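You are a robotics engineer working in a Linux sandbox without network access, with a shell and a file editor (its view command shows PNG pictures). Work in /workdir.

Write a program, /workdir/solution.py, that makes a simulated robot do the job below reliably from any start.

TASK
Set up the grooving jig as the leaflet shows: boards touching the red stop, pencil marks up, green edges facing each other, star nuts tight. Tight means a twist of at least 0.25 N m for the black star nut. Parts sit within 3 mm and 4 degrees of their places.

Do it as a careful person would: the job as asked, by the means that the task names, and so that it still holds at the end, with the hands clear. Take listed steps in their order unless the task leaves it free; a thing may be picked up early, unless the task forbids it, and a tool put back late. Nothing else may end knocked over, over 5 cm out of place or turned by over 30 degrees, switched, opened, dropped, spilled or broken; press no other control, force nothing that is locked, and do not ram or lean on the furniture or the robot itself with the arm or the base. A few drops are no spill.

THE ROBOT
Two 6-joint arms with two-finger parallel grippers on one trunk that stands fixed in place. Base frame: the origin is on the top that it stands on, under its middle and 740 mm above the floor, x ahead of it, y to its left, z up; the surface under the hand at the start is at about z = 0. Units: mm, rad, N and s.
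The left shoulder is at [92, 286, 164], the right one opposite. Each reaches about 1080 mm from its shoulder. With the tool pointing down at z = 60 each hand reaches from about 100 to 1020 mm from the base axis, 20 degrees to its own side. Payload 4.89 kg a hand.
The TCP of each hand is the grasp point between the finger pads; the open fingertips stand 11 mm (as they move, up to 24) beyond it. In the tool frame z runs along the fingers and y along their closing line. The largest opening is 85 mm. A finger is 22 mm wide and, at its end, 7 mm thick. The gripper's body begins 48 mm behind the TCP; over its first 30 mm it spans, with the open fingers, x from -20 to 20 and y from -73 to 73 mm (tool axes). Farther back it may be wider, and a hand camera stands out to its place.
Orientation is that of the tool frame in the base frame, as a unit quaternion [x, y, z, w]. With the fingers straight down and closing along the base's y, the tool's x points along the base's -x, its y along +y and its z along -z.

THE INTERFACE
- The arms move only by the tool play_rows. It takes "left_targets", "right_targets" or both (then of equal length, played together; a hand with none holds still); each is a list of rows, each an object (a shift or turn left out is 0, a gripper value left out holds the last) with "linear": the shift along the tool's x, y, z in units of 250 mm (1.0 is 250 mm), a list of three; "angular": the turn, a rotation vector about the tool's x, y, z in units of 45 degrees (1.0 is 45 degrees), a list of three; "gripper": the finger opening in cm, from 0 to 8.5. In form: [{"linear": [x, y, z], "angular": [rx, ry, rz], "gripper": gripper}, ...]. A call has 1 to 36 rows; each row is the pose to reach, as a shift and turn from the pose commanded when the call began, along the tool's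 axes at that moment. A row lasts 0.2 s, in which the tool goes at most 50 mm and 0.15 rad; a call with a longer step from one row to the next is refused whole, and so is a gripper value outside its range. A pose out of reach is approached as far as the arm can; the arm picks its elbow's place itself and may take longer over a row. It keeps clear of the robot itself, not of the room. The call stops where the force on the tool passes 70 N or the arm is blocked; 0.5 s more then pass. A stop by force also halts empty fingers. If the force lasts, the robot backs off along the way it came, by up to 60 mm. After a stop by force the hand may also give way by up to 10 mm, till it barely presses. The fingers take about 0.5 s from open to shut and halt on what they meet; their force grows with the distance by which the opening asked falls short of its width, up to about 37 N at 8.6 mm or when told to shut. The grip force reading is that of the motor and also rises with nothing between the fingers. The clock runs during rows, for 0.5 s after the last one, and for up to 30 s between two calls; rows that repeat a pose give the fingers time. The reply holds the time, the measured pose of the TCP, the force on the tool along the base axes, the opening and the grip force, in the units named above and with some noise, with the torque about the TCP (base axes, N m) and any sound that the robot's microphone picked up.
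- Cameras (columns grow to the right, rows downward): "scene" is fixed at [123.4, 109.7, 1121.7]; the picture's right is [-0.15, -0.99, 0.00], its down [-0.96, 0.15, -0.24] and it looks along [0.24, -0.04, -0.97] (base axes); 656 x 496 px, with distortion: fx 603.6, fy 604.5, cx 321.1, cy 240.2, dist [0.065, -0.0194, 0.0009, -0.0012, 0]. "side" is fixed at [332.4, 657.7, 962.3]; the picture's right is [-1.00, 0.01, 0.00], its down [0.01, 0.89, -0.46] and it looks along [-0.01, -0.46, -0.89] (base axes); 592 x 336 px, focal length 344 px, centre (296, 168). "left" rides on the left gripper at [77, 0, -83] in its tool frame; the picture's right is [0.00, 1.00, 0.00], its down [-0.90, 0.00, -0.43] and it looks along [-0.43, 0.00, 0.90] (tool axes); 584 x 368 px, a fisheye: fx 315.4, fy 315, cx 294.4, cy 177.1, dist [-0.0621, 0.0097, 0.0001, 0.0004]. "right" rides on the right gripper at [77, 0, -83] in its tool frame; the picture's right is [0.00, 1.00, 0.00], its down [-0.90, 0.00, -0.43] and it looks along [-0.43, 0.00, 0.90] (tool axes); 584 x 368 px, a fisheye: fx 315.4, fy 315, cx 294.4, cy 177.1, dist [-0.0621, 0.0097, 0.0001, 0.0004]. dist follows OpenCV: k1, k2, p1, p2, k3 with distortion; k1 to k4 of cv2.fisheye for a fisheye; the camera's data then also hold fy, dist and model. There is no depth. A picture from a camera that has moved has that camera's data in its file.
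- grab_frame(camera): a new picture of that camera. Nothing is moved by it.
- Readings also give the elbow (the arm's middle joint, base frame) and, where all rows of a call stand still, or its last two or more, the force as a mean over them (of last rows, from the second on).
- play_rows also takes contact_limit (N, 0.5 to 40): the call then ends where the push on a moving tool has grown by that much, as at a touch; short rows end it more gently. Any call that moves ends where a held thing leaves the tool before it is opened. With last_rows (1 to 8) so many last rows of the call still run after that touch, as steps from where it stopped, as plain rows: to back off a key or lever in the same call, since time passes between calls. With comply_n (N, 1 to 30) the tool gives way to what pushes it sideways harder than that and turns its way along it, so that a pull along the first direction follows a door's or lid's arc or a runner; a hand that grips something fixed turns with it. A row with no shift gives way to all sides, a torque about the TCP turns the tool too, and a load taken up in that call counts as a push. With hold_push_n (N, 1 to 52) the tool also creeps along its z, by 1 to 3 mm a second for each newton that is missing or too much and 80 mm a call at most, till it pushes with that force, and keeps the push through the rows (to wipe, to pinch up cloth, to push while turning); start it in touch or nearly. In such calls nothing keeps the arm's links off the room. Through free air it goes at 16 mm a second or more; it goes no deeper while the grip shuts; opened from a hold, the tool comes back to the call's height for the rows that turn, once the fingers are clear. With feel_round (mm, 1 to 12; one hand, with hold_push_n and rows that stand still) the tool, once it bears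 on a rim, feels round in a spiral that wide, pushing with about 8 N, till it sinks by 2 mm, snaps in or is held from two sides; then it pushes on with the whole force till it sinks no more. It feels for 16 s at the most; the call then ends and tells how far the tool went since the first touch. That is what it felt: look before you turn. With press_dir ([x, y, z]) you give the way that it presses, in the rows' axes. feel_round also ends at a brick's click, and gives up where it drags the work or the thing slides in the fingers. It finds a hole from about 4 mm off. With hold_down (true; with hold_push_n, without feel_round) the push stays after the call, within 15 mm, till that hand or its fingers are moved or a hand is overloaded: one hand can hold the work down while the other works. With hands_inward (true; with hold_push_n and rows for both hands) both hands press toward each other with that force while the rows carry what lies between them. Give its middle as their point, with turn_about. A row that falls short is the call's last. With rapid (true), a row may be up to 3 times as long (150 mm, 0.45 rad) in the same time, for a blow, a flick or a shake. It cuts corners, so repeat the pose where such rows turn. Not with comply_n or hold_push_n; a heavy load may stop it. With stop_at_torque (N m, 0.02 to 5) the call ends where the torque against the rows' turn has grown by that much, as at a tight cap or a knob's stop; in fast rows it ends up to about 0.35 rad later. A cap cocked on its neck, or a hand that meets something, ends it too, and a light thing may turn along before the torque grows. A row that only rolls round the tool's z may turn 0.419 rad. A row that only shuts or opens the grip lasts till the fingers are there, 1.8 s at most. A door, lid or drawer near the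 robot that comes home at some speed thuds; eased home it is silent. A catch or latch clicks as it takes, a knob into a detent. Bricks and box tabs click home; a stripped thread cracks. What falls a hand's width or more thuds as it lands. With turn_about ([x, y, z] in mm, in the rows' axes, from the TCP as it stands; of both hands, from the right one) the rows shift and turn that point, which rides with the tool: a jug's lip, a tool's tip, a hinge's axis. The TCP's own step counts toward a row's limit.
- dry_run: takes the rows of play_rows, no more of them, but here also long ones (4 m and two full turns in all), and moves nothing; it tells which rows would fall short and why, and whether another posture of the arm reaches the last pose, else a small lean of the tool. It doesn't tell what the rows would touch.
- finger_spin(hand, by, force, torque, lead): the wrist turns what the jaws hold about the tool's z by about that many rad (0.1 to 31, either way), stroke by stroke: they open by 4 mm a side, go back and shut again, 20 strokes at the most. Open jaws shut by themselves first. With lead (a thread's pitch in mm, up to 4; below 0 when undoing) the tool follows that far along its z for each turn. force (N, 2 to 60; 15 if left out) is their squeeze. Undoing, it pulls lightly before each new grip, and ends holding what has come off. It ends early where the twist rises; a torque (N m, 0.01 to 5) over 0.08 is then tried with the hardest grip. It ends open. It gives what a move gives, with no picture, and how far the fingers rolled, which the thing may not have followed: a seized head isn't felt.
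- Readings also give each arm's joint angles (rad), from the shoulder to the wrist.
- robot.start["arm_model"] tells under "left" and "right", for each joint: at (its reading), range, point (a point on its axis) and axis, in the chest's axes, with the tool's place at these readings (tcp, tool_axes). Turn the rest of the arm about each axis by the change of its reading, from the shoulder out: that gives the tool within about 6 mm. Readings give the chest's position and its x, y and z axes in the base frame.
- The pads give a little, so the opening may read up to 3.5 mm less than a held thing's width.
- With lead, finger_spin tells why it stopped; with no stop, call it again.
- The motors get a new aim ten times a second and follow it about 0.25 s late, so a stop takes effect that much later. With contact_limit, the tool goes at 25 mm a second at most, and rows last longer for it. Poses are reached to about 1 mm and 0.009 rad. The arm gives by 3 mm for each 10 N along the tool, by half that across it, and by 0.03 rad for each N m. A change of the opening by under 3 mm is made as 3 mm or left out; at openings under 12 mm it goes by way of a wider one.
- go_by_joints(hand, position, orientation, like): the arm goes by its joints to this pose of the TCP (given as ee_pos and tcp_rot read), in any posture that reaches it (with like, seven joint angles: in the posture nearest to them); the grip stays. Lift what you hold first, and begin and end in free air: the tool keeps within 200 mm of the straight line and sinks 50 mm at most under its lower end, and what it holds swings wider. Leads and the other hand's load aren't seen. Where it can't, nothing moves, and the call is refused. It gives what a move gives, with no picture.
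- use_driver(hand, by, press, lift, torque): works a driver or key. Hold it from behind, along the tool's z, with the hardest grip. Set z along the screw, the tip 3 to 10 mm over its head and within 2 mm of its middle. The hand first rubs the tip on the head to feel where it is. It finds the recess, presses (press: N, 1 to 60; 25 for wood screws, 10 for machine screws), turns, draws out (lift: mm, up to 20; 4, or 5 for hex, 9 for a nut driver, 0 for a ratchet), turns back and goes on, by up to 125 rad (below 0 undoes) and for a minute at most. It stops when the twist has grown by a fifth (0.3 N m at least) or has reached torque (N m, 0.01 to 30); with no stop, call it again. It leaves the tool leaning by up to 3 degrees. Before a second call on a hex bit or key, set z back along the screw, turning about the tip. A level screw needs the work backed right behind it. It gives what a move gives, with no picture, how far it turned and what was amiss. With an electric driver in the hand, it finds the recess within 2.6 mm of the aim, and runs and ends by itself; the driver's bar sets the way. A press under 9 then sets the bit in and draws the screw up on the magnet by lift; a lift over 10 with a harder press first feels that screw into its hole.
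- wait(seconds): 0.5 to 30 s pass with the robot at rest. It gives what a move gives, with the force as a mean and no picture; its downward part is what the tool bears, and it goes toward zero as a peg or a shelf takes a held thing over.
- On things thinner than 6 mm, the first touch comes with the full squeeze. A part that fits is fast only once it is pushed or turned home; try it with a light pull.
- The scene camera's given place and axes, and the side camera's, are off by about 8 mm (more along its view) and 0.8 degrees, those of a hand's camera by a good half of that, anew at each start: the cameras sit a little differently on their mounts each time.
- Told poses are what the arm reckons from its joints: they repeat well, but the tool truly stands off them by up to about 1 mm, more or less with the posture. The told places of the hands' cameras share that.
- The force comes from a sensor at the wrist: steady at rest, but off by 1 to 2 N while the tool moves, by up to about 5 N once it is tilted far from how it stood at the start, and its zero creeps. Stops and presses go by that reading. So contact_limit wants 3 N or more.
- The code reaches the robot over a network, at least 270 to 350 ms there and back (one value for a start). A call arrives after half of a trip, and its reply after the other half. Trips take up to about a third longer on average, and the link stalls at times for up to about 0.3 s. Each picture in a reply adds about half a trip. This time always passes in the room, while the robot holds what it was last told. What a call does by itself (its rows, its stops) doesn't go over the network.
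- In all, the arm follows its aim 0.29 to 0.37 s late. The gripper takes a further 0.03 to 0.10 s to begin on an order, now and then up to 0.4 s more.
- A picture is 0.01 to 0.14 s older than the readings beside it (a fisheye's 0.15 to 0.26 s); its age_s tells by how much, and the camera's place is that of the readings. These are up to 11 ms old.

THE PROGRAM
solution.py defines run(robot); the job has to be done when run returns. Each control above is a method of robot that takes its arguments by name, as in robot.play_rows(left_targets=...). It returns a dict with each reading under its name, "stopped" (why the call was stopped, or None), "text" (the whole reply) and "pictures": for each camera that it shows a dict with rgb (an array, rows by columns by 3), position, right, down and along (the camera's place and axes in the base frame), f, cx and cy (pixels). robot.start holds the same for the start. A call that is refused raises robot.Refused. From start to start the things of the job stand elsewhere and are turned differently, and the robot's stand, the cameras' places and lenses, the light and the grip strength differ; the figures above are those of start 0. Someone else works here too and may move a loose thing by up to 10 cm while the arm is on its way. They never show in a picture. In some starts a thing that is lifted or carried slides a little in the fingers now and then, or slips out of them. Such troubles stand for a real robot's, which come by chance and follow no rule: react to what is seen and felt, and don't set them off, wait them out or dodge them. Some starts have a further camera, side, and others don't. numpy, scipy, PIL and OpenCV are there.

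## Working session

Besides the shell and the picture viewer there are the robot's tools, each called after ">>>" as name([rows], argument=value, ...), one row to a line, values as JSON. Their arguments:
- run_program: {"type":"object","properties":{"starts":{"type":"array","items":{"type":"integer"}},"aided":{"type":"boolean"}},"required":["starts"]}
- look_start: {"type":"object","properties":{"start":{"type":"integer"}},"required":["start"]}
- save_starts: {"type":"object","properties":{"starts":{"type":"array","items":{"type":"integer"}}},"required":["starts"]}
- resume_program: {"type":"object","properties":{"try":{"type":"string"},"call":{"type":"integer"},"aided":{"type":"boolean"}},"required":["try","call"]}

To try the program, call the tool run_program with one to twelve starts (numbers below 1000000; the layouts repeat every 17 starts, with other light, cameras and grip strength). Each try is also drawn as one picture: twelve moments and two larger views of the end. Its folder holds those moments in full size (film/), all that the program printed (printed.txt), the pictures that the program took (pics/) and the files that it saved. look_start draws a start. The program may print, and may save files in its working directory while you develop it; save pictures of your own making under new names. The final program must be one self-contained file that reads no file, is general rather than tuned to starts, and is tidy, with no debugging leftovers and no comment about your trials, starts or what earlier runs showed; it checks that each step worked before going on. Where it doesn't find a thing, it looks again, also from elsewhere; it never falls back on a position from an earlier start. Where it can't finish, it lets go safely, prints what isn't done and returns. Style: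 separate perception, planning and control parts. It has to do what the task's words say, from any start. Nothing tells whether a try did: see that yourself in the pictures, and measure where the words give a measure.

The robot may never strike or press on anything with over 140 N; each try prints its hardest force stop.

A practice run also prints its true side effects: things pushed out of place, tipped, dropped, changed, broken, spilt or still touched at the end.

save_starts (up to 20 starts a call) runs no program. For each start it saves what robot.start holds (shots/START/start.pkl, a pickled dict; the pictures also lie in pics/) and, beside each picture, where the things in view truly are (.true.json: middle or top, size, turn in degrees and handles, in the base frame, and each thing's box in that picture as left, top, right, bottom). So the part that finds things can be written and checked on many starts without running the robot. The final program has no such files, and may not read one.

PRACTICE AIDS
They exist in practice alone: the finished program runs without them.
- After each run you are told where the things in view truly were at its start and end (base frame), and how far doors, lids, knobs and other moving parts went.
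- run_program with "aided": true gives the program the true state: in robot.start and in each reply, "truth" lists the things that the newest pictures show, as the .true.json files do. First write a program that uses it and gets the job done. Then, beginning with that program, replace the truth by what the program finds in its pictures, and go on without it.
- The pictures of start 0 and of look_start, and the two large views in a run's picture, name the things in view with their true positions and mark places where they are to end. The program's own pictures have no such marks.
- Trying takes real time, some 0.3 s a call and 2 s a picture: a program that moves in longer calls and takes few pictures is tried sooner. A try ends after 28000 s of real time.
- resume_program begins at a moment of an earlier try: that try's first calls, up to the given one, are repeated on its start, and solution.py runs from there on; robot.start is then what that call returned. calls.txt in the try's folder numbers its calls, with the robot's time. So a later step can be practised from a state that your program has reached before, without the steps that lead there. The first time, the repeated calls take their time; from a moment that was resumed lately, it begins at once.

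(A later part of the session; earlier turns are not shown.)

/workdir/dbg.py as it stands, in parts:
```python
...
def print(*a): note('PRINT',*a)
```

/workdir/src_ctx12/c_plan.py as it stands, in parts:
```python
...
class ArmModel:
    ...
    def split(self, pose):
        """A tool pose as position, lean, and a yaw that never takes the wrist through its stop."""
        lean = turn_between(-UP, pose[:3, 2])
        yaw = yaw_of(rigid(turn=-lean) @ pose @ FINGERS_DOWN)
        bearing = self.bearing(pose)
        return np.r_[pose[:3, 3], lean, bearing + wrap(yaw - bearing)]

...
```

>>> run_program(starts=[164,165,166,169,170,171,172])

```text
start 164: the program ran to its end; ended at 1732 s after 556 calls; force stops 0; side effects: none; picture: runs/038_start164/film.png
truly, at the start (base frame, mm): penciled maple board middle [406.0, 347.0, 8.0], turned 0.0 degrees; walnut fence strip middle [198.0, 596.0, 8.0], turned -4.0 degrees; green-edged guide rail middle [353.0, -226.0, 6.0], turned 84.0 degrees; penciled maple board middle [314.0, 433.0, 8.0], turned 6.0 degrees; walnut fence strip middle [296.0, -150.0, 8.0], turned 2.0 degrees; green-edged guide rail middle [313.0, -337.0, 6.0], turned -89.0 degrees; wide washer middle [508.0, 156.0, 18.0], turned -92.0 degrees; wide washer middle [507.0, 112.0, 18.0], turned -92.0 degrees; wide washer middle [505.0, 68.0, 18.0], turned -92.0 degrees; wide washer middle [503.0, 24.0, 18.0], turned -92.0 degrees; black star nut middle [513.0, 268.0, 22.0], turned -92.0 degrees; black star nut middle [510.0, 204.0, 22.0], turned -92.0 degrees; black star nut middle [501.0, -23.0, 22.0], turned -92.0 degrees; black star nut middle [508.0, -167.0, 13.0], turned -10.0 degrees; grooving jig leaflet middle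 [663.0, -54.0, 133.0], turned -91.0 degrees; hardware board middle [506.0, 90.0, 9.0], turned -92.0 degrees
truly, at the end (base frame, mm): penciled maple board middle [304.0, 80.0, 26.0], turned -90.0 degrees; walnut fence strip middle [401.0, 80.0, 26.0], turned -90.0 degrees; green-edged guide rail middle [330.0, 142.0, 40.0], turned 90.0 degrees; penciled maple board middle [356.0, 80.0, 26.0], turned -90.0 degrees; walnut fence strip middle [259.0, 79.0, 26.0], turned 90.0 degrees; green-edged guide rail middle [331.0, 17.0, 40.0], turned -90.0 degrees; wide washer middle [401.0, 18.0, 47.0], turned -106.0 degrees; wide washer middle [258.0, 142.0, 47.0], turned -5.0 degrees; wide washer middle [401.0, 143.0, 47.0], turned -71.0 degrees; wide washer middle [258.0, 17.0, 47.0], turned -158.0 degrees; black star nut middle [259.0, 142.0, 60.0], turned 2.0 degrees; black star nut middle [401.0, 142.0, 60.0], turned 88.0 degrees; black star nut middle [259.0, 18.0, 60.0], turned 19.0 degrees; black star nut middle [401.0, 17.0, 60.0], turned -64.0 degrees; pointed walnut brace middle [283.0, 927.0, 15.0], turned 0.0 degrees; pointed walnut brace middle [387.0, 927.0, 15.0], turned 0.0 degrees
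fence strip 1: the fence strip is not where it was
The jig is set up.

start 165: the program ran to its end; ended at 1661 s after 492 calls; force stops 0; side effects: none; picture: runs/038_start165/film.png
truly, at the start (base frame, mm): penciled maple board middle [425.0, 342.0, 8.0], turned 1.0 degrees; walnut fence strip middle [211.0, 526.0, 8.0], turned -8.0 degrees; green-edged guide rail middle [300.0, -236.0, 6.0], turned 87.0 degrees; penciled maple board middle [388.0, 421.0, 8.0], turned -2.0 degrees; walnut fence strip middle [324.0, -141.0, 8.0], turned 1.0 degrees; green-edged guide rail middle [315.0, -347.0, 6.0], turned -94.0 degrees; wide washer middle [490.0, 158.0, 18.0], turned -88.0 degrees; wide washer middle [491.0, 114.0, 18.0], turned -88.0 degrees; wide washer middle [492.0, 70.0, 18.0], turned -88.0 degrees; wide washer middle [494.0, 26.0, 18.0], turned -88.0 degrees; black star nut middle [454.0, 269.0, 21.0], turned -124.0 degrees; black star nut middle [526.0, 259.0, 13.0], turned -82.0 degrees; black star nut middle [458.0, -276.0, 13.0], turned 13.0 degrees; black star nut middle [520.0, -206.0, 13.0], turned -65.0 degrees; grooving jig leaflet middle [679.0, 80.0, 133.0], turned -90.0 degrees; hardware board middle [492.0, 92.0, 9.0], turned -88.0 degrees
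truly, at the end (base frame, mm): penciled maple board middle [304.0, 80.0, 26.0], turned -90.0 degrees; walnut fence strip middle [401.0, 80.0, 26.0], turned -90.0 degrees; green-edged guide rail middle [331.0, 143.0, 40.0], turned 90.0 degrees; penciled maple board middle [356.0, 80.0, 26.0], turned -90.0 degrees; walnut fence strip middle [259.0, 80.0, 26.0], turned 89.0 degrees; green-edged guide rail middle [331.0, 17.0, 40.0], turned -90.0 degrees; wide washer middle [401.0, 17.0, 47.0], turned -169.0 degrees; wide washer middle [259.0, 143.0, 47.0], turned -158.0 degrees; wide washer middle [401.0, 143.0, 47.0], turned -176.0 degrees; wide washer middle [259.0, 18.0, 47.0], turned 5.0 degrees; black star nut middle [259.0, 142.0, 60.0], turned -6.0 degrees; black star nut middle [401.0, 142.0, 60.0], turned 119.0 degrees; black star nut middle [401.0, 17.0, 60.0], turned -92.0 degrees; black star nut middle [259.0, 17.0, 60.0], turned 81.0 degrees
washer 1: the washer has slipped
The jig is set up.

start 166: the program ran to its end; ended at 1752 s after 558 calls; force stops 0; side effects: none; picture: runs/038_start166/film.png
truly, at the start (base frame, mm): penciled maple board middle [342.0, 366.0, 8.0], turned 0.0 degrees; walnut fence strip middle [272.0, 601.0, 8.0], turned -17.0 degrees; green-edged guide rail middle [325.0, -220.0, 6.0], turned 90.0 degrees; penciled maple board middle [379.0, 453.0, 8.0], turned -178.0 degrees; walnut fence strip middle [248.0, -151.0, 8.0], turned -9.0 degrees; green-edged guide rail middle [209.0, -311.0, 6.0], turned 93.0 degrees; wide washer middle [509.0, 107.0, 18.0], turned -89.0 degrees; wide washer middle [510.0, 63.0, 18.0], turned -89.0 degrees; wide washer middle [510.0, 19.0, 18.0], turned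 -89.0 degrees; wide washer middle [510.0, -25.0, 18.0], turned -89.0 degrees; black star nut middle [456.0, 275.0, 13.0], turned -162.0 degrees; black star nut middle [509.0, 155.0, 22.0], turned -89.0 degrees; black star nut middle [500.0, -214.0, 13.0], turned 84.0 degrees; black star nut middle [411.0, -318.0, 13.0], turned 83.0 degrees; grooving jig leaflet middle [650.0, 14.0, 133.0], turned -90.0 degrees; hardware board middle [510.0, 41.0, 9.0], turned -89.0 degrees
truly, at the end (base frame, mm): penciled maple board middle [304.0, 80.0, 26.0], turned -90.0 degrees; walnut fence strip middle [401.0, 79.0, 26.0], turned 90.0 degrees; green-edged guide rail middle [330.0, 143.0, 40.0], turned 90.0 degrees; penciled maple board middle [356.0, 80.0, 26.0], turned -90.0 degrees; walnut fence strip middle [259.0, 80.0, 26.0], turned -90.0 degrees; green-edged guide rail middle [331.0, 17.0, 40.0], turned -90.0 degrees; wide washer middle [401.0, 17.0, 47.0], turned -72.0 degrees; wide washer middle [258.0, 142.0, 47.0], turned -69.0 degrees; wide washer middle [401.0, 142.0, 47.0], turned -99.0 degrees; wide washer middle [258.0, 18.0, 47.0], turned -67.0 degrees; black star nut middle [259.0, 142.0, 60.0], turned 115.0 degrees; black star nut middle [401.0, 142.0, 60.0], turned -154.0 degrees; black star nut middle [259.0, 17.0, 60.0], turned -4.0 degrees; black star nut middle [401.0, 17.0, 60.0], turned -4.0 degrees
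fence strip 2: the fence strip is not where it was
The jig is set up.

start 169: the program ran to its end; ended at 1601 s after 494 calls; force stops 0; side effects: none; picture: runs/038_start169/film.png
truly, at the start (base frame, mm): penciled maple board middle [288.0, 234.0, 8.0], turned -4.0 degrees; walnut fence strip middle [327.0, 415.0, 8.0], turned -167.0 degrees; green-edged guide rail middle [262.0, -318.0, 6.0], turned 84.0 degrees; penciled maple board middle [394.0, 323.0, 8.0], turned -1.0 degrees; walnut fence strip middle [268.0, -244.0, 8.0], turned -2.0 degrees; green-edged guide rail middle [502.0, -486.0, 6.0], turned 30.0 degrees; wide washer middle [498.0, 36.0, 18.0], turned -91.0 degrees; wide washer middle [497.0, -8.0, 18.0], turned -91.0 degrees; wide washer middle [496.0, -52.0, 18.0], turned -91.0 degrees; wide washer middle [495.0, -96.0, 18.0], turned -91.0 degrees; black star nut middle [455.0, 123.0, 13.0], turned -60.0 degrees; black star nut middle [502.0, 226.0, 13.0], turned -137.0 degrees; black star nut middle [178.0, -352.0, 13.0], turned 32.0 degrees; black star nut middle [516.0, -205.0, 22.0], turned -66.0 degrees; grooving jig leaflet middle [665.0, -46.0, 133.0], turned -92.0 degrees; hardware board middle [496.0, -30.0, 9.0], turned -91.0 degrees
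truly, at the end (base frame, mm): penciled maple board middle [304.0, -20.0, 26.0], turned -90.0 degrees; walnut fence strip middle [401.0, -20.0, 26.0], turned -90.0 degrees; green-edged guide rail middle [331.0, -82.0, 40.0], turned -90.0 degrees; penciled maple board middle [356.0, -20.0, 26.0], turned -90.0 degrees; walnut fence strip middle [259.0, -20.0, 26.0], turned -90.0 degrees; green-edged guide rail middle [331.0, 43.0, 40.0], turned 90.0 degrees; wide washer middle [258.0, 42.0, 47.0], turned -158.0 degrees; wide washer middle [401.0, -83.0, 47.0], turned -69.0 degrees; black star nut middle [259.0, 42.0, 60.0], turned 149.0 degrees; black star nut middle [259.0, -83.0, 60.0], turned 147.0 degrees; black star nut middle [401.0, -83.0, 60.0], turned 57.0 degrees; black star nut middle [401.0, 42.0, 60.0], turned 148.0 degrees; pointed walnut brace middle [387.0, 827.0, 15.0], turned 0.0 degrees; lattice parts board middle [335.0, 905.0, 10.0], turned -90.0 degrees
The jig is set up.

start 170: the program ran to its end; ended at 1609 s after 519 calls; force stops 0; side effects: none; picture: runs/038_start170/film.png
truly, at the start (base frame, mm): penciled maple board middle [348.0, 324.0, 8.0], turned 0.0 degrees; walnut fence strip middle [348.0, 533.0, 8.0], turned -5.0 degrees; green-edged guide rail middle [292.0, -215.0, 6.0], turned 85.0 degrees; penciled maple board middle [363.0, 416.0, 8.0], turned -2.0 degrees; walnut fence strip middle [297.0, -145.0, 8.0], turned 2.0 degrees; green-edged guide rail middle [268.0, -301.0, 6.0], turned -84.0 degrees; wide washer middle [495.0, 146.0, 18.0], turned -90.0 degrees; wide washer middle [495.0, 102.0, 18.0], turned -90.0 degrees; wide washer middle [495.0, 58.0, 18.0], turned -90.0 degrees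; wide washer middle [495.0, 14.0, 18.0], turned -90.0 degrees; black star nut middle [495.0, 258.0, 22.0], turned -90.0 degrees; black star nut middle [544.0, 157.0, 13.0], turned -175.0 degrees; black star nut middle [226.0, -359.0, 13.0], turned 172.0 degrees; black star nut middle [462.0, -241.0, 13.0], turned 145.0 degrees; grooving jig leaflet middle [679.0, 80.0, 133.0], turned -90.0 degrees; hardware board middle [495.0, 80.0, 9.0], turned -90.0 degrees
truly, at the end (base frame, mm): penciled maple board middle [304.0, 80.0, 26.0], turned -90.0 degrees; walnut fence strip middle [401.0, 80.0, 26.0], turned -90.0 degrees; green-edged guide rail middle [330.0, 143.0, 40.0], turned 90.0 degrees; penciled maple board middle [356.0, 80.0, 26.0], turned -90.0 degrees; walnut fence strip middle [258.0, 80.0, 26.0], turned 90.0 degrees; green-edged guide rail middle [330.0, 18.0, 40.0], turned -90.0 degrees; wide washer middle [258.0, 142.0, 47.0], turned -158.0 degrees; wide washer middle [402.0, 142.0, 47.0], turned 8.0 degrees; wide washer middle [401.0, 17.0, 47.0], turned -122.0 degrees; wide washer middle [258.0, 18.0, 47.0], turned 172.0 degrees; black star nut middle [259.0, 143.0, 60.0], turned 61.0 degrees; black star nut middle [401.0, 143.0, 60.0], turned 19.0 degrees; black star nut middle [401.0, 18.0, 60.0], turned -72.0 degrees; black star nut middle [259.0, 17.0, 60.0], turned -64.0 degrees
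The jig is set up.

start 171: the program ran to its end; ended at 2290 s after 774 calls; force stops 0; side effects: none; picture: runs/038_start171/film.png
truly, at the start (base frame, mm): penciled maple board middle [358.0, 137.0, 8.0], turned -5.0 degrees; walnut fence strip middle [269.0, 339.0, 8.0], turned -3.0 degrees; green-edged guide rail middle [391.0, -412.0, 6.0], turned -85.0 degrees; penciled maple board middle [371.0, 223.0, 8.0], turned 0.0 degrees; walnut fence strip middle [284.0, -341.0, 8.0], turned 0.0 degrees; green-edged guide rail middle [186.0, -538.0, 6.0], turned 101.0 degrees; wide washer middle [504.0, -59.0, 18.0], turned -86.0 degrees; wide washer middle [507.0, -103.0, 18.0], turned -86.0 degrees; wide washer middle [510.0, -147.0, 18.0], turned -86.0 degrees; wide washer middle [513.0, -191.0, 18.0], turned -86.0 degrees; black star nut middle [554.0, 44.0, 19.0], turned 87.0 degrees; black star nut middle [456.0, -99.0, 15.0], turned 34.0 degrees; black star nut middle [525.0, -406.0, 13.0], turned -177.0 degrees; black star nut middle [239.0, -408.0, 13.0], turned 90.0 degrees; grooving jig leaflet middle [672.0, -117.0, 133.0], turned -91.0 degrees; hardware board middle [508.0, -125.0, 9.0], turned -86.0 degrees
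truly, at the end (base frame, mm): penciled maple board middle [304.0, -120.0, 26.0], turned -90.0 degrees; walnut fence strip middle [400.0, -120.0, 26.0], turned -90.0 degrees; green-edged guide rail middle [330.0, -57.0, 40.0], turned 90.0 degrees; penciled maple board middle [356.0, -120.0, 26.0], turned -90.0 degrees; walnut fence strip middle [259.0, -121.0, 26.0], turned -90.0 degrees; green-edged guide rail middle [329.0, -182.0, 40.0], turned -90.0 degrees; wide washer middle [259.0, -57.0, 47.0], turned -69.0 degrees; wide washer middle [401.0, -58.0, 47.0], turned -22.0 degrees; wide washer middle [259.0, -183.0, 47.0], turned -112.0 degrees; wide washer middle [402.0, -182.0, 47.0], turned -24.0 degrees; black star nut middle [401.0, -57.0, 60.0], turned -34.0 degrees; black star nut middle [401.0, -182.0, 60.0], turned -173.0 degrees; black star nut middle [259.0, -58.0, 60.0], turned 29.0 degrees; black star nut middle [259.0, -182.0, 60.0], turned -31.0 degrees; pointed walnut brace middle [387.0, 727.0, 15.0], turned 0.0 degrees; pointed walnut brace middle [387.0, 760.0, 15.0], turned 0.0 degrees
star nut 2: stopped in row 7 (right hand): the held thing left the tool; the commanded pose is now the measured one
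star nut 2: stopped in row 24 (left hand): the held thing left the tool; the commanded pose is now the measured one
star nut 2: stopped in row 16 (left hand): the held thing left the tool; the commanded pose is now the measured one
star nut 4: the star nut is not where it was
star nut 4: stopped in row 20 (left hand): the held thing left the tool; the commanded pose is now the measured one
The jig is set up.

start 172: the program ran to its end; ended at 1753 s after 553 calls; force stops 0; side effects: none; picture: runs/038_start172/film.png
truly, at the start (base frame, mm): penciled maple board middle [375.0, 235.0, 8.0], turned 0.0 degrees; walnut fence strip middle [292.0, 477.0, 8.0], turned 42.0 degrees; green-edged guide rail middle [366.0, -343.0, 6.0], turned 99.0 degrees; penciled maple board middle [455.0, 321.0, 8.0], turned -7.0 degrees; walnut fence strip middle [330.0, -258.0, 8.0], turned 1.0 degrees; green-edged guide rail middle [327.0, -486.0, 6.0], turned -125.0 degrees; wide washer middle [495.0, 46.0, 18.0], turned -90.0 degrees; wide washer middle [495.0, 2.0, 18.0], turned -90.0 degrees; wide washer middle [495.0, -42.0, 18.0], turned -90.0 degrees; wide washer middle [495.0, -86.0, 18.0], turned -90.0 degrees; black star nut middle [507.0, 172.0, 22.0], turned 170.0 degrees; black star nut middle [495.0, 94.0, 22.0], turned -90.0 degrees; black star nut middle [561.0, -284.0, 13.0], turned 69.0 degrees; black star nut middle [453.0, -192.0, 15.0], turned 169.0 degrees; grooving jig leaflet middle [671.0, 12.0, 133.0], turned -92.0 degrees; hardware board middle [495.0, -20.0, 9.0], turned -90.0 degrees
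truly, at the end (base frame, mm): penciled maple board middle [355.0, -20.0, 26.0], turned -90.0 degrees; walnut fence strip middle [401.0, -20.0, 26.0], turned 90.0 degrees; green-edged guide rail middle [330.0, 43.0, 40.0], turned 90.0 degrees; penciled maple board middle [303.0, -20.0, 26.0], turned -90.0 degrees; walnut fence strip middle [258.0, -20.0, 26.0], turned 90.0 degrees; green-edged guide rail middle [330.0, -83.0, 40.0], turned -90.0 degrees; wide washer middle [401.0, -82.0, 47.0], turned -22.0 degrees; wide washer middle [258.0, 42.0, 47.0], turned -76.0 degrees; wide washer middle [401.0, 43.0, 47.0], turned -80.0 degrees; wide washer middle [259.0, -83.0, 47.0], turned -156.0 degrees; black star nut middle [259.0, 43.0, 60.0], turned 20.0 degrees; black star nut middle [401.0, -83.0, 60.0], turned 147.0 degrees; black star nut middle [259.0, -82.0, 60.0], turned 0.0 degrees; black star nut middle [401.0, 42.0, 60.0], turned 28.0 degrees
board 1: something is in the way of the board
The jig is set up.
```

View /workdir/runs/038_start169/film.png

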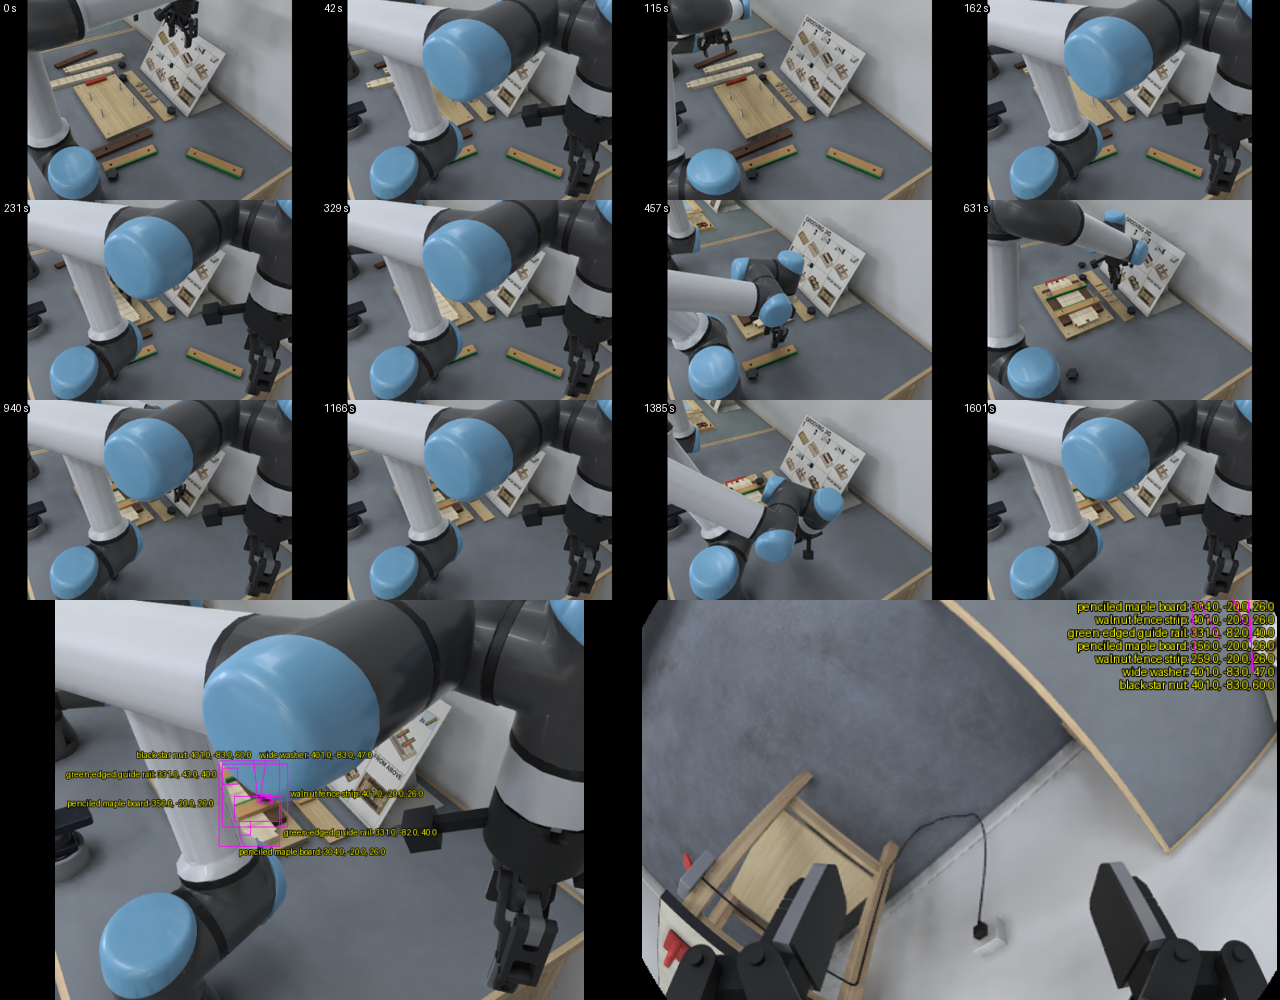

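View /workdir/runs/038_start171/film.png

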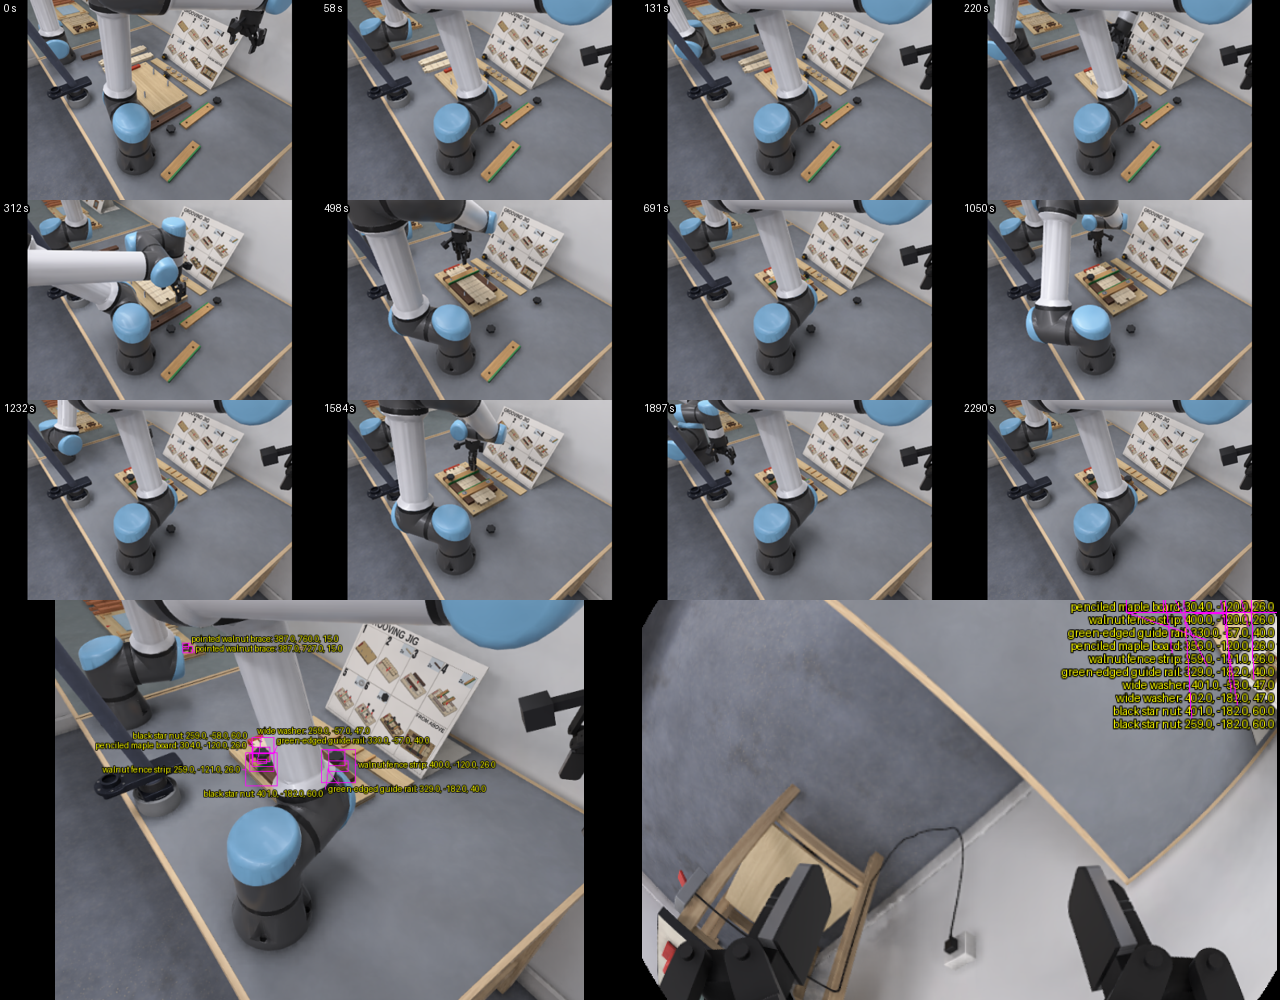

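```bash
cd /workdir; ls runs/038_start169/pics | tail -30; ls runs/038_start169/film; cat sh.py; tail -5 runs/038_start169/calls.txt | cut -c1-250
```

```text
503_right.json
503_right.png
506_right.json
506_right.png
508_right.json
508_right.png
512_right.json
512_right.png
516_right.json
516_right.png
522_right.json
522_right.png
524_right.json
524_right.png
526_right.json
526_right.png
528_right.json
528_right.png
532_right.json
532_right.png
534_right.json
534_right.png
536_right.json
536_right.png
545_right.json
545_right.png
547_right.json
547_right.png
549_right.json
549_right.png
00_0s.png
01_42s.png
02_115s.png
03_162s.png
04_231s.png
05_329s.png
06_457s.png
07_631s.png
08_940s.png
09_1166s.png
10_1385s.png
11_1601s.png
import sys
from dd import *
pics,T,ex=load(sys.argv[1]); ims=[]
for n in sys.argv[2:]:
    im=bgr(pics[int(n)]); cv2.putText(im,n,(5,20),0,.7,(0,255,255),2); ims.append(im)
while len(ims)%2: ims.append(ims[0]*0)
cv2.imwrite('v/a.png',np.vstack([np.hstack(ims[k:k+2]) for k in range(0,len(ims),2)]))
490 1589.8 s play_rows
491 1590.1 s grab_frame
492 1595.6 s play_rows
493 1595.9 s grab_frame
494 1601.0 s play_rows
```

```bash
cd /workdir && python3 - <<'E'
import cv2,numpy as np,glob
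fs=sorted(glob.glob('runs/038_start169/pics/*.png'))
print(len(fs), fs[-8:])
ims=[cv2.resize(cv2.imread(f),None,fx=1.1,fy=1.1) for f in fs[-4:]]
cv2.imwrite('v/a.png',np.vstack([np.hstack(ims[:2]),np.hstack(ims[2:])]))
E
```

```text
178 ['runs/038_start169/pics/526_right.png', 'runs/038_start169/pics/528_right.png', 'runs/038_start169/pics/532_right.png', 'runs/038_start169/pics/534_right.png', 'runs/038_start169/pics/536_right.png', 'runs/038_start169/pics/545_right.png', 'runs/038_start169/pics/547_right.png', 'runs/038_start169/pics/549_right.png']
```

View /workdir/v/a.png

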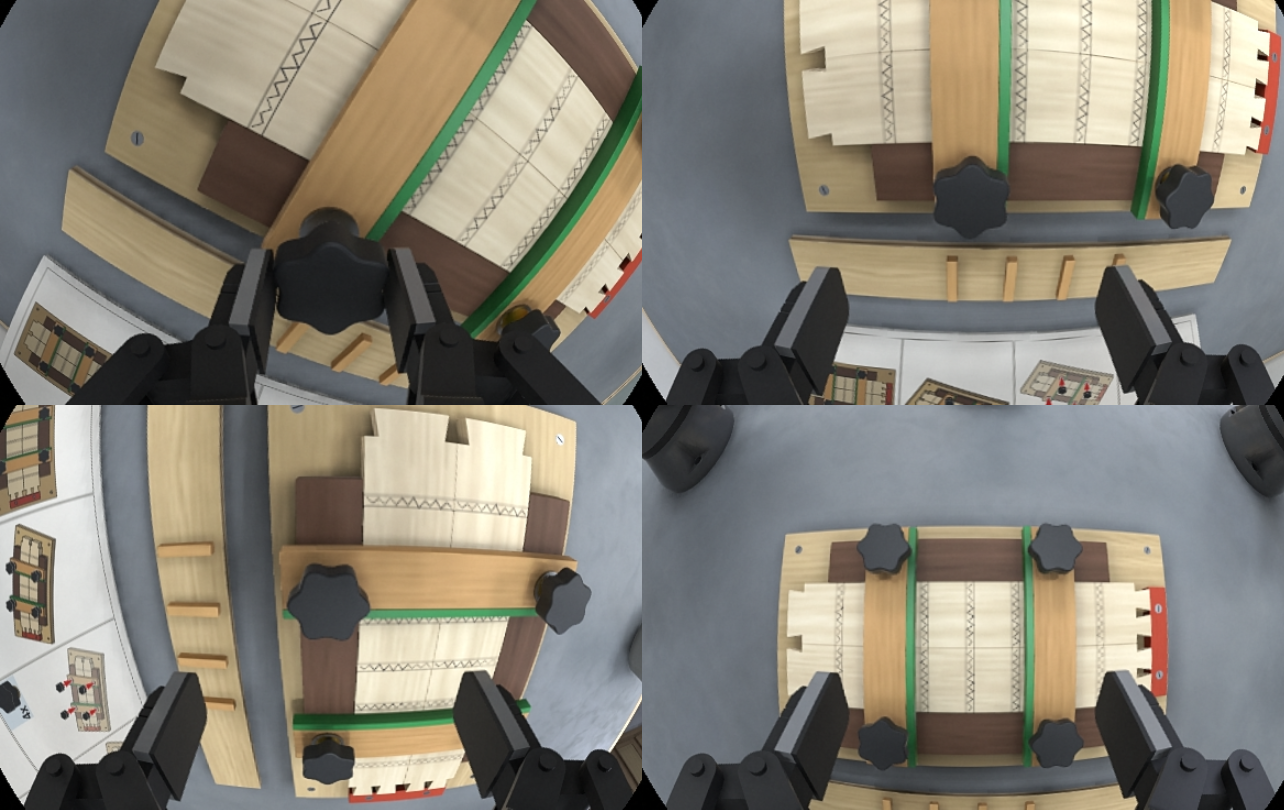

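```bash
cd /workdir && ls runs/038_start171/ && cat runs/038_start171/printed.txt | cut -c1-200; awk 'NR>=330 && NR<=620' runs/038_start171/calls.txt | awk '{printf "%s:%s:%s ", $1,$2,substr($4,1,4)}' | fold -w 220 | head -40
```

```text
calls.txt
film
film.png
pics
printed.txt
solution.py
star nut 2: stopped in row 7 (right hand): the held thing left the tool; the commanded pose is now the measured one
star nut 2: stopped in row 24 (left hand): the held thing left the tool; the commanded pose is now the measured one
star nut 2: stopped in row 16 (left hand): the held thing left the tool; the commanded pose is now the measured one
star nut 4: the star nut is not where it was
star nut 4: stopped in row 20 (left hand): the held thing left the tool; the commanded pose is now the measured one
The jig is set up.
330:702.0:play 331:702.3:grab 332:704.3:play 333:704.7:grab 334:707.7:play 335:709.8:play 336:711.7:play 337:712.0:grab 338:714.8:play 339:715.1:grab 340:717.0:play 341:717.4:grab 342:719.0:play 343:719.3:grab 344:721.0:
play 345:721.3:grab 346:723.0:play 347:725.1:play 348:726.2:play 349:727.7:play 350:729.6:play 351:731.0:play 352:731.3:grab 353:733.8:play 354:734.1:grab 355:738.3:play 356:738.6:grab 357:741.1:play 358:741.4:grab 359:7
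49.5:play 360:749.8:grab 361:751.8:play 362:752.1:grab 363:755.1:play 364:757.2:play 365:759.1:play 366:759.5:grab 367:762.7:play 368:763.0:grab 369:764.9:play 370:765.2:grab 371:767.7:play 372:768.8:play 373:770.3:play 
374:772.2:play 375:776.0:play 376:776.3:grab 377:778.8:play 378:779.1:grab 379:784.1:play 380:784.4:grab 381:787.9:play 382:788.2:grab 383:790.7:play 384:791.0:grab 385:795.7:play 386:796.1:grab 387:798.3:play 388:798.7:
grab 389:801.7:play 390:803.2:play 391:805.4:play 392:805.7:grab 393:809.6:play 394:809.9:grab 395:812.0:play 396:812.4:grab 397:814.3:play 398:814.6:grab 399:817.0:play 400:882.2:fing 401:945.1:fing 402:967.4:fing 403:9
69.1:play 404:972.8:play 405:973.1:grab 406:975.6:play 407:976.0:grab 408:981.6:play 409:981.9:grab 410:984.4:play 411:984.8:grab 412:991.1:play 413:991.4:grab 414:993.6:play 415:994.0:grab 416:997.2:play 417:999.5:play 
418:1001.6:play 419:1001.9:grab 420:1007.6:play 421:1007.9:grab 422:1010.4:play 423:1013.4:play 424:1014.9:play 425:1017.0:play 426:1022.9:play 427:1027.2:play 428:1027.5:grab 429:1031.4:play 430:1031.8:grab 431:1037.2:p
lay 432:1043.2:play 433:1043.5:grab 434:1045.3:play 435:1045.6:grab 436:1048.7:play 437:1050.2:play 438:1052.3:play 439:1052.6:grab 440:1055.5:play 441:1056.8:play 442:1059.7:play 443:1060.0:grab 444:1062.5:play 445:1062
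.8:grab 446:1066.2:play 447:1066.5:grab 448:1070.4:play 449:1070.7:grab 450:1073.8:play 451:1074.1:grab 452:1076.8:play 453:1077.2:grab 454:1080.8:play 455:1084.0:play 456:1084.3:grab 457:1087.4:play 458:1087.7:grab 459:
1090.4:play 460:1090.7:grab 461:1109.2:play 462:1109.5:grab 463:1112.2:play 464:1112.5:grab 465:1116.1:play 466:1116.4:grab 467:1118.7:play 468:1119.0:grab 469:1122.1:play 470:1124.2:play 471:1126.3:play 472:1126.6:grab 
473:1132.9:play 474:1138.8:play 475:1139.2:grab 476:1143.0:play 477:1143.4:grab 478:1146.7:play 479:1147.0:grab 480:1152.1:play 481:1152.4:grab 482:1155.3:play 483:1155.7:grab 484:1158.5:play 485:1158.9:grab 486:1163.6:p
lay 487:1166.7:play 488:1167.0:grab 489:1169.9:play 490:1170.3:grab 491:1173.2:play 492:1173.5:grab 493:1191.7:play 494:1196.4:play 495:1196.7:grab 496:1199.4:play 497:1199.8:grab 498:1209.2:play 499:1209.5:grab 500:1211
.8:play 501:1212.1:grab 502:1215.3:play 503:1216.8:play 504:1219.0:play 505:1219.3:grab 506:1224.8:play 507:1225.1:grab 508:1227.6:play 509:1230.6:play 510:1232.1:play 511:1234.2:play 512:1239.1:play 513:1239.4:grab 514:
1241.9:play 515:1242.2:grab 516:1252.2:play 517:1252.5:grab 518:1254.7:play 519:1255.1:grab 520:1258.0:play 521:1259.5:play 522:1261.7:play 523:1262.0:grab 524:1268.4:play 525:1268.7:grab 526:1271.2:play 527:1274.1:play 
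528:1276.0:play 529:1278.1:play 530:1281.9:play 531:1282.2:grab 532:1284.7:play 533:1285.0:grab 534:1291.0:play 535:1291.3:grab 536:1293.6:play 537:1293.9:grab 538:1297.0:play 539:1298.5:play 540:1300.6:play 541:1300.9:g
rab 542:1305.4:play 543:1306.7:play 544:1311.2:play 545:1311.6:grab 546:1314.1:play 547:1314.4:grab 548:1317.7:play 549:1318.0:grab 550:1322.3:play 551:1322.6:grab 552:1325.7:play 553:1326.0:grab 554:1330.3:play 555:1333
.5:play 556:1333.8:grab 557:1337.0:play 558:1337.3:grab 559:1363.8:play 560:1368.2:play 561:1368.5:grab 562:1371.0:play 563:1371.3:grab 564:1380.3:play 565:1380.6:grab 566:1382.9:play 567:1383.2:grab 568:1386.3:play 569:
1387.8:play 570:1389.9:play 571:1390.2:grab 572:1396.1:play 573:1396.5:grab 574:1398.9:play 575:1401.9:play 576:1403.4:play 577:1405.5:play 578:1408.0:play 579:1408.4:grab 580:1410.8:play 581:1411.2:grab 582:1416.1:play 
583:1422.2:play 584:1422.5:grab 585:1424.8:play 586:1425.1:grab 587:1428.1:play 588:1429.7:play 589:1431.8:play 590:1432.1:grab 591:1435.6:play 592:1435.9:grab 593:1438.0:play 594:1438.3:grab 595:1440.2:play 596:1440.5:g
rab 597:1442.5:play 598:1442.9:grab 599:1444.8:play 600:1446.5:play 601:1511.5:fing 602:1583.6:fing 603:1595.8:fing 604:1597.5:play 605:1600.2:play 606:1600.6:grab 607:1603.1:play 608:1603.4:grab 609:1610.1:play 610:1610
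.4:grab 611:1615.2:play 612:1615.5:grab 613:1622.2:play 614:1622.5:grab 615:1624.8:play 616:1625.1:grab 617:1628.3:play 618:1630.0:play 619:1632.1:play 620:1632.5:grab 
```

```bash
cd /workdir && sed -n 230,620p src/e_job.py
```

```text
        with contextlib.suppress(Setback):
            self.measure_hold(hand)
        goal, gap = grip.tool_at(place), grip.part.kind.width + RELEASE
        if not hand.holds or not self.planner.reaches(hand.side, shifted(goal, 4 * UP), gap, grip.part):
            raise Setback(f"the {grip.part.kind.name} has slipped")
        hand.move(shifted(goal, height * UP), shifted(goal, 30 * UP))
        hand.feel(shifted(goal, -3 * UP))
        self.let_go(hand, place, grip.opening)

    def line_up(self, hand, place, height, tolerance):
        """Holds the part `height` over a place in the jig's frame; returns the tool's pose with the part there."""
        grip, kind = hand.grip, hand.grip.part.kind
        ends = [(sign * (kind.hole_offset or kind.length / 4), 0, 0) for sign in (-1, 1)]
        above = self.carry_over(hand, self.scene.jig @ place, height + 18)
        for _ in range(4):
            seen = self.jig_in(self.measure_hold(hand), grip.part) @ place
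            if kind.discs:
                self.hold_true(grip)
            miss = carry(grip.part.pose, ends) - carry(shifted(seen, height * UP), ends)
            if length(miss[:, :2]).max() < tolerance and abs(miss[:, 2]).max() < 1.5:
                return shifted(hand.aim, (grip.tool_at(seen) - hand.pose)[2, 3] * UP)
            goal = grip.tool_at(seen)
            if not self.planner.reaches(hand.side, shifted(goal, 5 * UP), kind.width + RELEASE, grip.part):
                raise Setback(f"the {kind.name} can't be fitted as it is held")
            hand.move(*[shifted(goal, stop * UP) for stop in sorted({above, height}, reverse=True)])
            above = height
        return goal

    @staticmethod
    def hold_true(grip):
        """Leaves out what little a round part seems to lean. A nut has to sit on the wrist's axis to be spun."""
        part = grip.part
        tool, middle, leans = grip.tool_at(part.pose), part.middle, slant_of(grip.hold) > np.radians(4)
        if part.kind is NUT and (leans or length(carry(inverse(tool), middle)[:2]) > 2):
            raise Setback("the star nut sits askew in the fingers")
        if not leans:
            pose = leant(part.pose, -tool[:3, 2])
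            part.pose = shifted(pose, middle - carry(pose, part.kind.middle))
            grip.hold = inverse(part.pose) @ tool

    def lay(self, hand, place):
        goal = self.line_up(hand, place, 40, 0.7)
        hand.move(shifted(goal, 20 * UP))
        hand.feel(shifted(goal, -2 * UP))
        if hand.pose[2, 3] > goal[2, 3] + 4:
            raise Setback("something is in the way of the board")

    def slip_over_studs(self, hand, place):
        height = STUD_HEIGHT + 3 - hand.grip.part.kind.underside(place)
        for _ in range(3):
            goal = self.line_up(hand, place, height, 0.45)
            if hand.feel(shifted(goal, (height - 8.5) * UP), step=2):
                hand.feel_for_hole(8)
            hand.feel(shifted(hand.aim, (goal[2, 3] - 1.5 - hand.aim[2, 3]) * UP))
            if hand.holds and hand.pose[2, 3] < goal[2, 3] + 2.5:
                return
            hand.rise(goal[2, 3] + height + 10 - hand.aim[2, 3])
        raise Setback(f"the {hand.grip.part.kind.name} does not go over the studs")

    def fingers_to(self, spot, gap, may_lean=True):
        """Brings the fingertips over a spot in the jig's frame; returns the hand, and its pose with them there."""
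        plan = self.planner.fingertips_at(self.scene.jig @ spot, gap, may_lean)
        if plan is None:
            raise Setback("the fingers have no room")
        hand, pose = self.hands[plan[0]], plan[1]
        self.travel(hand, shifted(pose, 62 * UP), gap)
        return hand, self.jig_in(hand.look()) @ inverse(self.scene.jig) @ pose

    def push(self, start, travel, gap, force):
        """Sets the fingertips down at `start`, in the jig's frame, and pushes along its x with the force at most."""
        hand, pose = self.fingers_to(start, gap)
        way = (self.scene.jig @ start)[:3, 0]
        hand.move(shifted(pose, 18 * UP))
        if hand.feel(pose):
            raise Setback("the fingers met something")
        hand.feel(shifted(pose, travel * way), force, 2)
        hand.move(shifted(hand.aim, -4 * way), shifted(hand.aim, 62 * UP - 4 * way))

    def press(self, spot):
        """Presses down on a spot in the jig's frame; tells how far above it the fingers were stopped."""
        hand, pose = self.fingers_to(shifted(spot, 24 * UP), 0)
        hand.move(pose)
        hand.feel(shifted(pose, -32 * UP), 12)
        height = (hand.pose - pose)[2, 3] + 24
        hand.rise(70)
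        return height

    def drag(self, part, side, pose, shift):
        """Sets the shut fingers on top of a part and draws it along."""
        hand = self.hands[side]
        self.travel(hand, shifted(pose, 62 * UP), 0)
        hand.move(shifted(pose, 12 * UP))
        if not hand.feel(shifted(pose, -12 * UP)):
            raise self.lose(part)
        hand.wipe(shift, 8)
        part.pose = shifted(part.pose, shift)
        hand.rise(62)

    def clear_hands(self):
        """Gets the hands up and empty again after a setback."""
        for hand in self.hands.values():
            if hand.grip and not hand.holds:
                part, hand.grip = hand.grip.part, None
                part.pose = hand.pose
                self.lose(part)
            if hand.pose[2, 3] < 130:
                hand.rise(130 - hand.pose[2, 3])
            if hand.grip:
                place = self.planner.resting_place(hand.grip)
                if place is None:
                    self.release(hand)
                else:
                    self.set_down(hand, place)

    def release(self, hand):
        """Lowers what the hand holds till it rests on something, and lets go."""
        part = hand.grip.part
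        hand.feel(shifted(hand.aim, -hand.aim[2, 3] * UP), 10)
        self.let_go(hand, hand.pose @ inverse(hand.grip.hold), hand.grip.opening)
        self.lose(part)


# ======================================================================================
# The job
# ======================================================================================

TIGHTENING_TORQUE = 0.4
PATIENCE = 18
TROUBLES = (Setback, ValueError, IndexError, cv2.error)    # a picture that makes no sense may upset a fit


class Job:
    """The leaflet's steps, each checked before the next."""

    def __init__(self, robot):
        self.worker = Worker(robot)
        self.scene, self.planner = self.worker.scene, self.worker.planner
        self.step, self.faults = "finding the jig and the parts", ["the last check"]

    def do(self):
        """Works through the steps; after a setback it tidies up and goes on from the first one that isn't done."""
        setbacks = Counter()
        while setbacks[self.step] < PATIENCE:
            try:
                if setbacks:
                    self.recover()
                self.work()
                break
            except TROUBLES as trouble:
                print(f"{self.step}: {trouble}")
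                setbacks[self.step] += 1
        self.withdraw()
        undone = [self.scene.name_of(slot) for slot in self.scene.slots if not slot.checked] + self.faults
        print("Not done: " + ", ".join(undone) if undone else "The jig is set up.")

    def work(self):
        fitters = {BOARD: self.lay_board, STRIP: self.fit_strip, RAIL: self.fit_rail,
                   WASHER: self.fit_washer, NUT: self.fit_nut}
        if not self.worker.oriented:
            self.worker.get_bearings()
        for slot in self.scene.slots:
            if not slot.checked:
                self.step = self.scene.name_of(slot)
                fitters[slot.kind](slot)
                slot.checked = True
        self.step = "the last check"
        self.faults = list(self.board_faults())

    def recover(self):
        self.worker.clear_hands()
        if self.worker.oriented:
            self.worker.look_round()

    def withdraw(self):
        with contextlib.suppress(*TROUBLES):
            self.worker.clear_hands()
        for hand in self.worker.hands.values():
            with contextlib.suppress(*TROUBLES):
                if hand.grip:
                    self.worker.release(hand)
                self.worker.park(hand)

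    # ------------------------------------------------------------------------ fetching

    def fetch(self, slot, pose):
        """Takes a part for the slot in a grip that suits `pose`, in the jig's frame.

        Returns the hand and that pose, turned as suits the grip; or None once the slot is found filled."""
        places = [self.scene.jig @ pose @ level(yaw=turn) for turn in slot.turns]
        for _ in range(8):
            if slot.part:
                return None
            if not self.scene.loose(slot.kind):
                self.worker.search(slot.kind)
            part = self.planner.handiest(self.scene.loose(slot.kind), places)
            self.worker.examine(part)
            if self.scene.adopt(part):
                continue
            plan = self.planner.transfer(part, places)
            if plan:
                return self.worker.take(plan[0]), inverse(self.scene.jig) @ plan[1]
            self.ease(part, places)
        raise Setback(f"the {slot.kind.name} does not come to lie well")

    def ease(self, part, places):
        """Makes a part easier to take: lays it down afresh, or a neighbour that hems it in, or draws it clear."""
        plan = self.planner.regrip(part, places)
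        for other in self.planner.neighbours(part):
            if plan is None:
                self.worker.examine(other)
                plan = self.planner.regrip(other)
        if plan:
            return self.worker.set_down(self.worker.take(plan[0]), plan[1])
        self.planner.failed_grips.clear()
        plan = self.planner.drag(part)
        if plan is None:
            raise Setback(f"the fingers can't get at the {part.kind.name}")
        return self.worker.drag(part, *plan)

    def fill(self, slot, release, put):
        """Fetches a part, has `put` bring it to the pose `release` in the jig's frame, and lets it go there."""
        fetched = self.fetch(slot, release)
        if fetched:
            hand, place = fetched
            put(hand, place)
            self.scene.occupy(slot, hand.grip.part)
            fall = (slot.pose - place)[2, 3] * UP
            self.worker.let_go(hand, self.scene.jig @ shifted(place, fall), slot.kind.width + RELEASE)

    def see_to(self, slots):
        """Checks from above that the flat parts in these slots lie there; those under others can't have left."""
        unseen = self.worker.inspect(slots)[1]
        for slot in slots:
            if slot.kind is BOARD and any(rail.part for rail in self.scene.slots_of(RAIL)):
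                continue
            if slot.part in unseen:
                raise self.worker.lose(slot.part)
            if not self.scene.fits(slot.part, slot):
                self.scene.vacate(slot.part)
                raise Setback(f"a {slot.kind.name} lies beside its place")

    def seat(self, slot):
        """Checks a strip or a rail; where it seems to hang on a stud, presses it down and feels if it lies flat."""
        self.see_to([slot])
        off = inverse(self.scene.jig @ slot.pose) @ slot.part.pose
        for end in (level(x=sign * 0.55 * slot.kind.hole_offset) for sign in (-1, 1)):
            if (off @ end)[2, 3] > 2 and self.worker.press(slot.pose @ end) > 1.5:
                raise Setback("it does not lie flat")
        slot.part.pose = self.scene.jig @ slot.pose

    # ------------------------------------------------------------------------ the steps

    def lay_board(self, slot):
        """Lays a board a little off its place, where the fingers have room; if they have none, lets it go above it."""
        boards = self.scene.slots_of(BOARD)
        fenced = self.scene.slots_of(STRIP)[boards.index(slot)].part is not None
        crowded = any(other.part and abs(self.scene.misfit(other.part, other)[0][1]) < 7.5 for other in boards)
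        offset = (-8.5, (0.7 if fenced else 9.5) * np.sign(slot.pose[1, 3]), (GRIP_DEPTH + 2) * (fenced or crowded))
        self.fill(slot, shifted(slot.pose, offset), self.worker.lay)
        self.see_to([other for other in boards if other.part])

    def square_boards(self):
        """Pushes the boards together, clear of the strips' places, and up to the stop."""
        for slack in (0.8, 0.8, 0.8, 1.5, 1.5):
            self.see_to(self.scene.slots_of(BOARD))
            pushes = self.planner.squaring_pushes(slack)
            if not pushes:
                return
            for slot, start, travel, gap in pushes:
                self.worker.push(start, travel, gap, 8)
                self.scene.note_push(slot, start)
        raise Setback("the boards do not lie together at the stop")

    def fit_strip(self, slot):
        """A strip is let go above its place, as the boards leave no room for the inner finger."""
        if not slot.part:
            self.square_boards()
        self.fill(slot, shifted(slot.pose, (GRIP_DEPTH + 2) * UP), self.worker.slip_over_studs)
        self.seat(slot)

    def fit_rail(self, slot):
        self.fill(slot, slot.pose, self.worker.slip_over_studs)
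        self.seat(slot)

    def fit_washer(self, slot):
        self.fill(slot, shifted(slot.pose, 5 * UP), self.worker.slip_over_studs)
        self.see_on_stud(slot)

    def see_on_stud(self, slot):
        """Checks that a washer or nut sits on its stud; tells how far above its place it is."""
        part = slot.part
        pictures = self.worker.look_at(part.middle, 80, 2)
        pose = measure_on_stud(part.kind, pictures, self.scene.jig @ slot.pose) if pictures else None
        if pose is None:
            raise self.worker.lose(part)
        part.pose = pose
        if not self.scene.fits(part, slot):
            self.scene.vacate(part)
            raise Setback("it does not sit on its stud")
        return (pose - self.scene.jig @ slot.pose)[2, 3]

    def fit_nut(self, slot):
        if not any(other.part for other in self.scene.slots_of(NUT)):
            self.square_boards()
        fetched = self.fetch(slot, slot.pose)
        if fetched:
            hand, place = fetched
            goal = self.worker.line_up(hand, place, 11, 0.45)
            if not hand.feel(shifted(goal, 2 * UP), step=2) or not hand.holds:
                raise Setback("the nut did not meet the stud")
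            self.scene.occupy(slot, hand.grip.part)
            slot.part.pose, hand.grip = self.scene.jig @ place, None
        else:
            hand = self.fingers_round(slot)
        tight = self.screw_down(hand)
        hand.rise(50, 58)
        if self.see_on_stud(slot) > 3.5:
            self.unscrew(slot)
            raise Setback("the nut did not run down the thread")
        if not tight:
            raise Setback("the nut is not tight")

    def fingers_round(self, slot):
        """Brings the open fingers round the nut that sits on this stud."""
        top = slot.pose[2, 3] + max(self.see_on_stud(slot), 0)
        tips = level(*slot.pose[:2, 3], top - 13 - tip_reach(NUT.width) + tip_reach(58))
        hand, pose = self.worker.fingers_to(tips, 58, False)
        hand.move(shifted(pose, 20 * UP))
        if hand.feel(pose):
            raise Setback("the fingers met something")
        return hand

    @staticmethod
    def screw_down(hand):
        """Spins the nut till a fresh grip finds it tight."""
        turned = 0.0
        for _ in range(7):
            rolled, tight = hand.spin(31, TIGHTENING_TORQUE)
            turned += rolled
            if tight and rolled < 1 or turned > 55:
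                return tight
        return False

    def unscrew(self, slot):
        hand, part = self.fingers_round(slot), slot.part
        for _ in range(3):
            if abs(hand.gap - NUT.width) > 5:
                hand.spin(-31, 2 * TIGHTENING_TORQUE)
        if abs(hand.gap - NUT.width) < 5:
            self.scene.vacate(part)
            hand.grip = Grip(hand.side, part, next(straight_holds(NUT)), 58)

    def board_faults(self):
        """Yields what is amiss with the boards in the finished jig."""
        picture, unseen = self.worker.inspect(self.scene.slots_of(BOARD))
        for slot in self.scene.slots_of(BOARD):
            if slot.part in unseen or length(self.scene.misfit(slot.part, slot)[0][:2]) > 2.5:
                yield f"{self.scene.name_of(slot)} at the stop"
            elif not pencil_marks_show(picture, slot.part.pose):
                yield f"{self.scene.name_of(slot)} with its pencil marks up"


def run(robot):
    Job(robot).do()
```

```bash
cd /workdir && python3 - <<'E'
import cv2,numpy as np,glob,os
fs=sorted(glob.glob('runs/038_start171/pics/*.png'))
calls=[l.split() for l in open('runs/038_start171/calls.txt')]
grabs=[c for c in calls if c[3].startswith('grab')]
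print(len(fs),len(grabs))
# map
m=dict(zip([int(g[0]) for g in grabs][::-1],fs[::-1]))
want=[419,421,428,430,439,443,472,475,523,525,541,545]
ims=[]
for w in want:
    im=cv2.resize(cv2.imread(m[w]),(420,265)); cv2.putText(im,f"{w} {os.path.basename(m[w])}",(5,20),0,.6,(0,255,255),2); ims.append(im)
cv2.imwrite('v/a.png',np.vstack([np.hstack(ims[k:k+3]) for k in range(0,12,3)]))
E
```

```text
284 280
```

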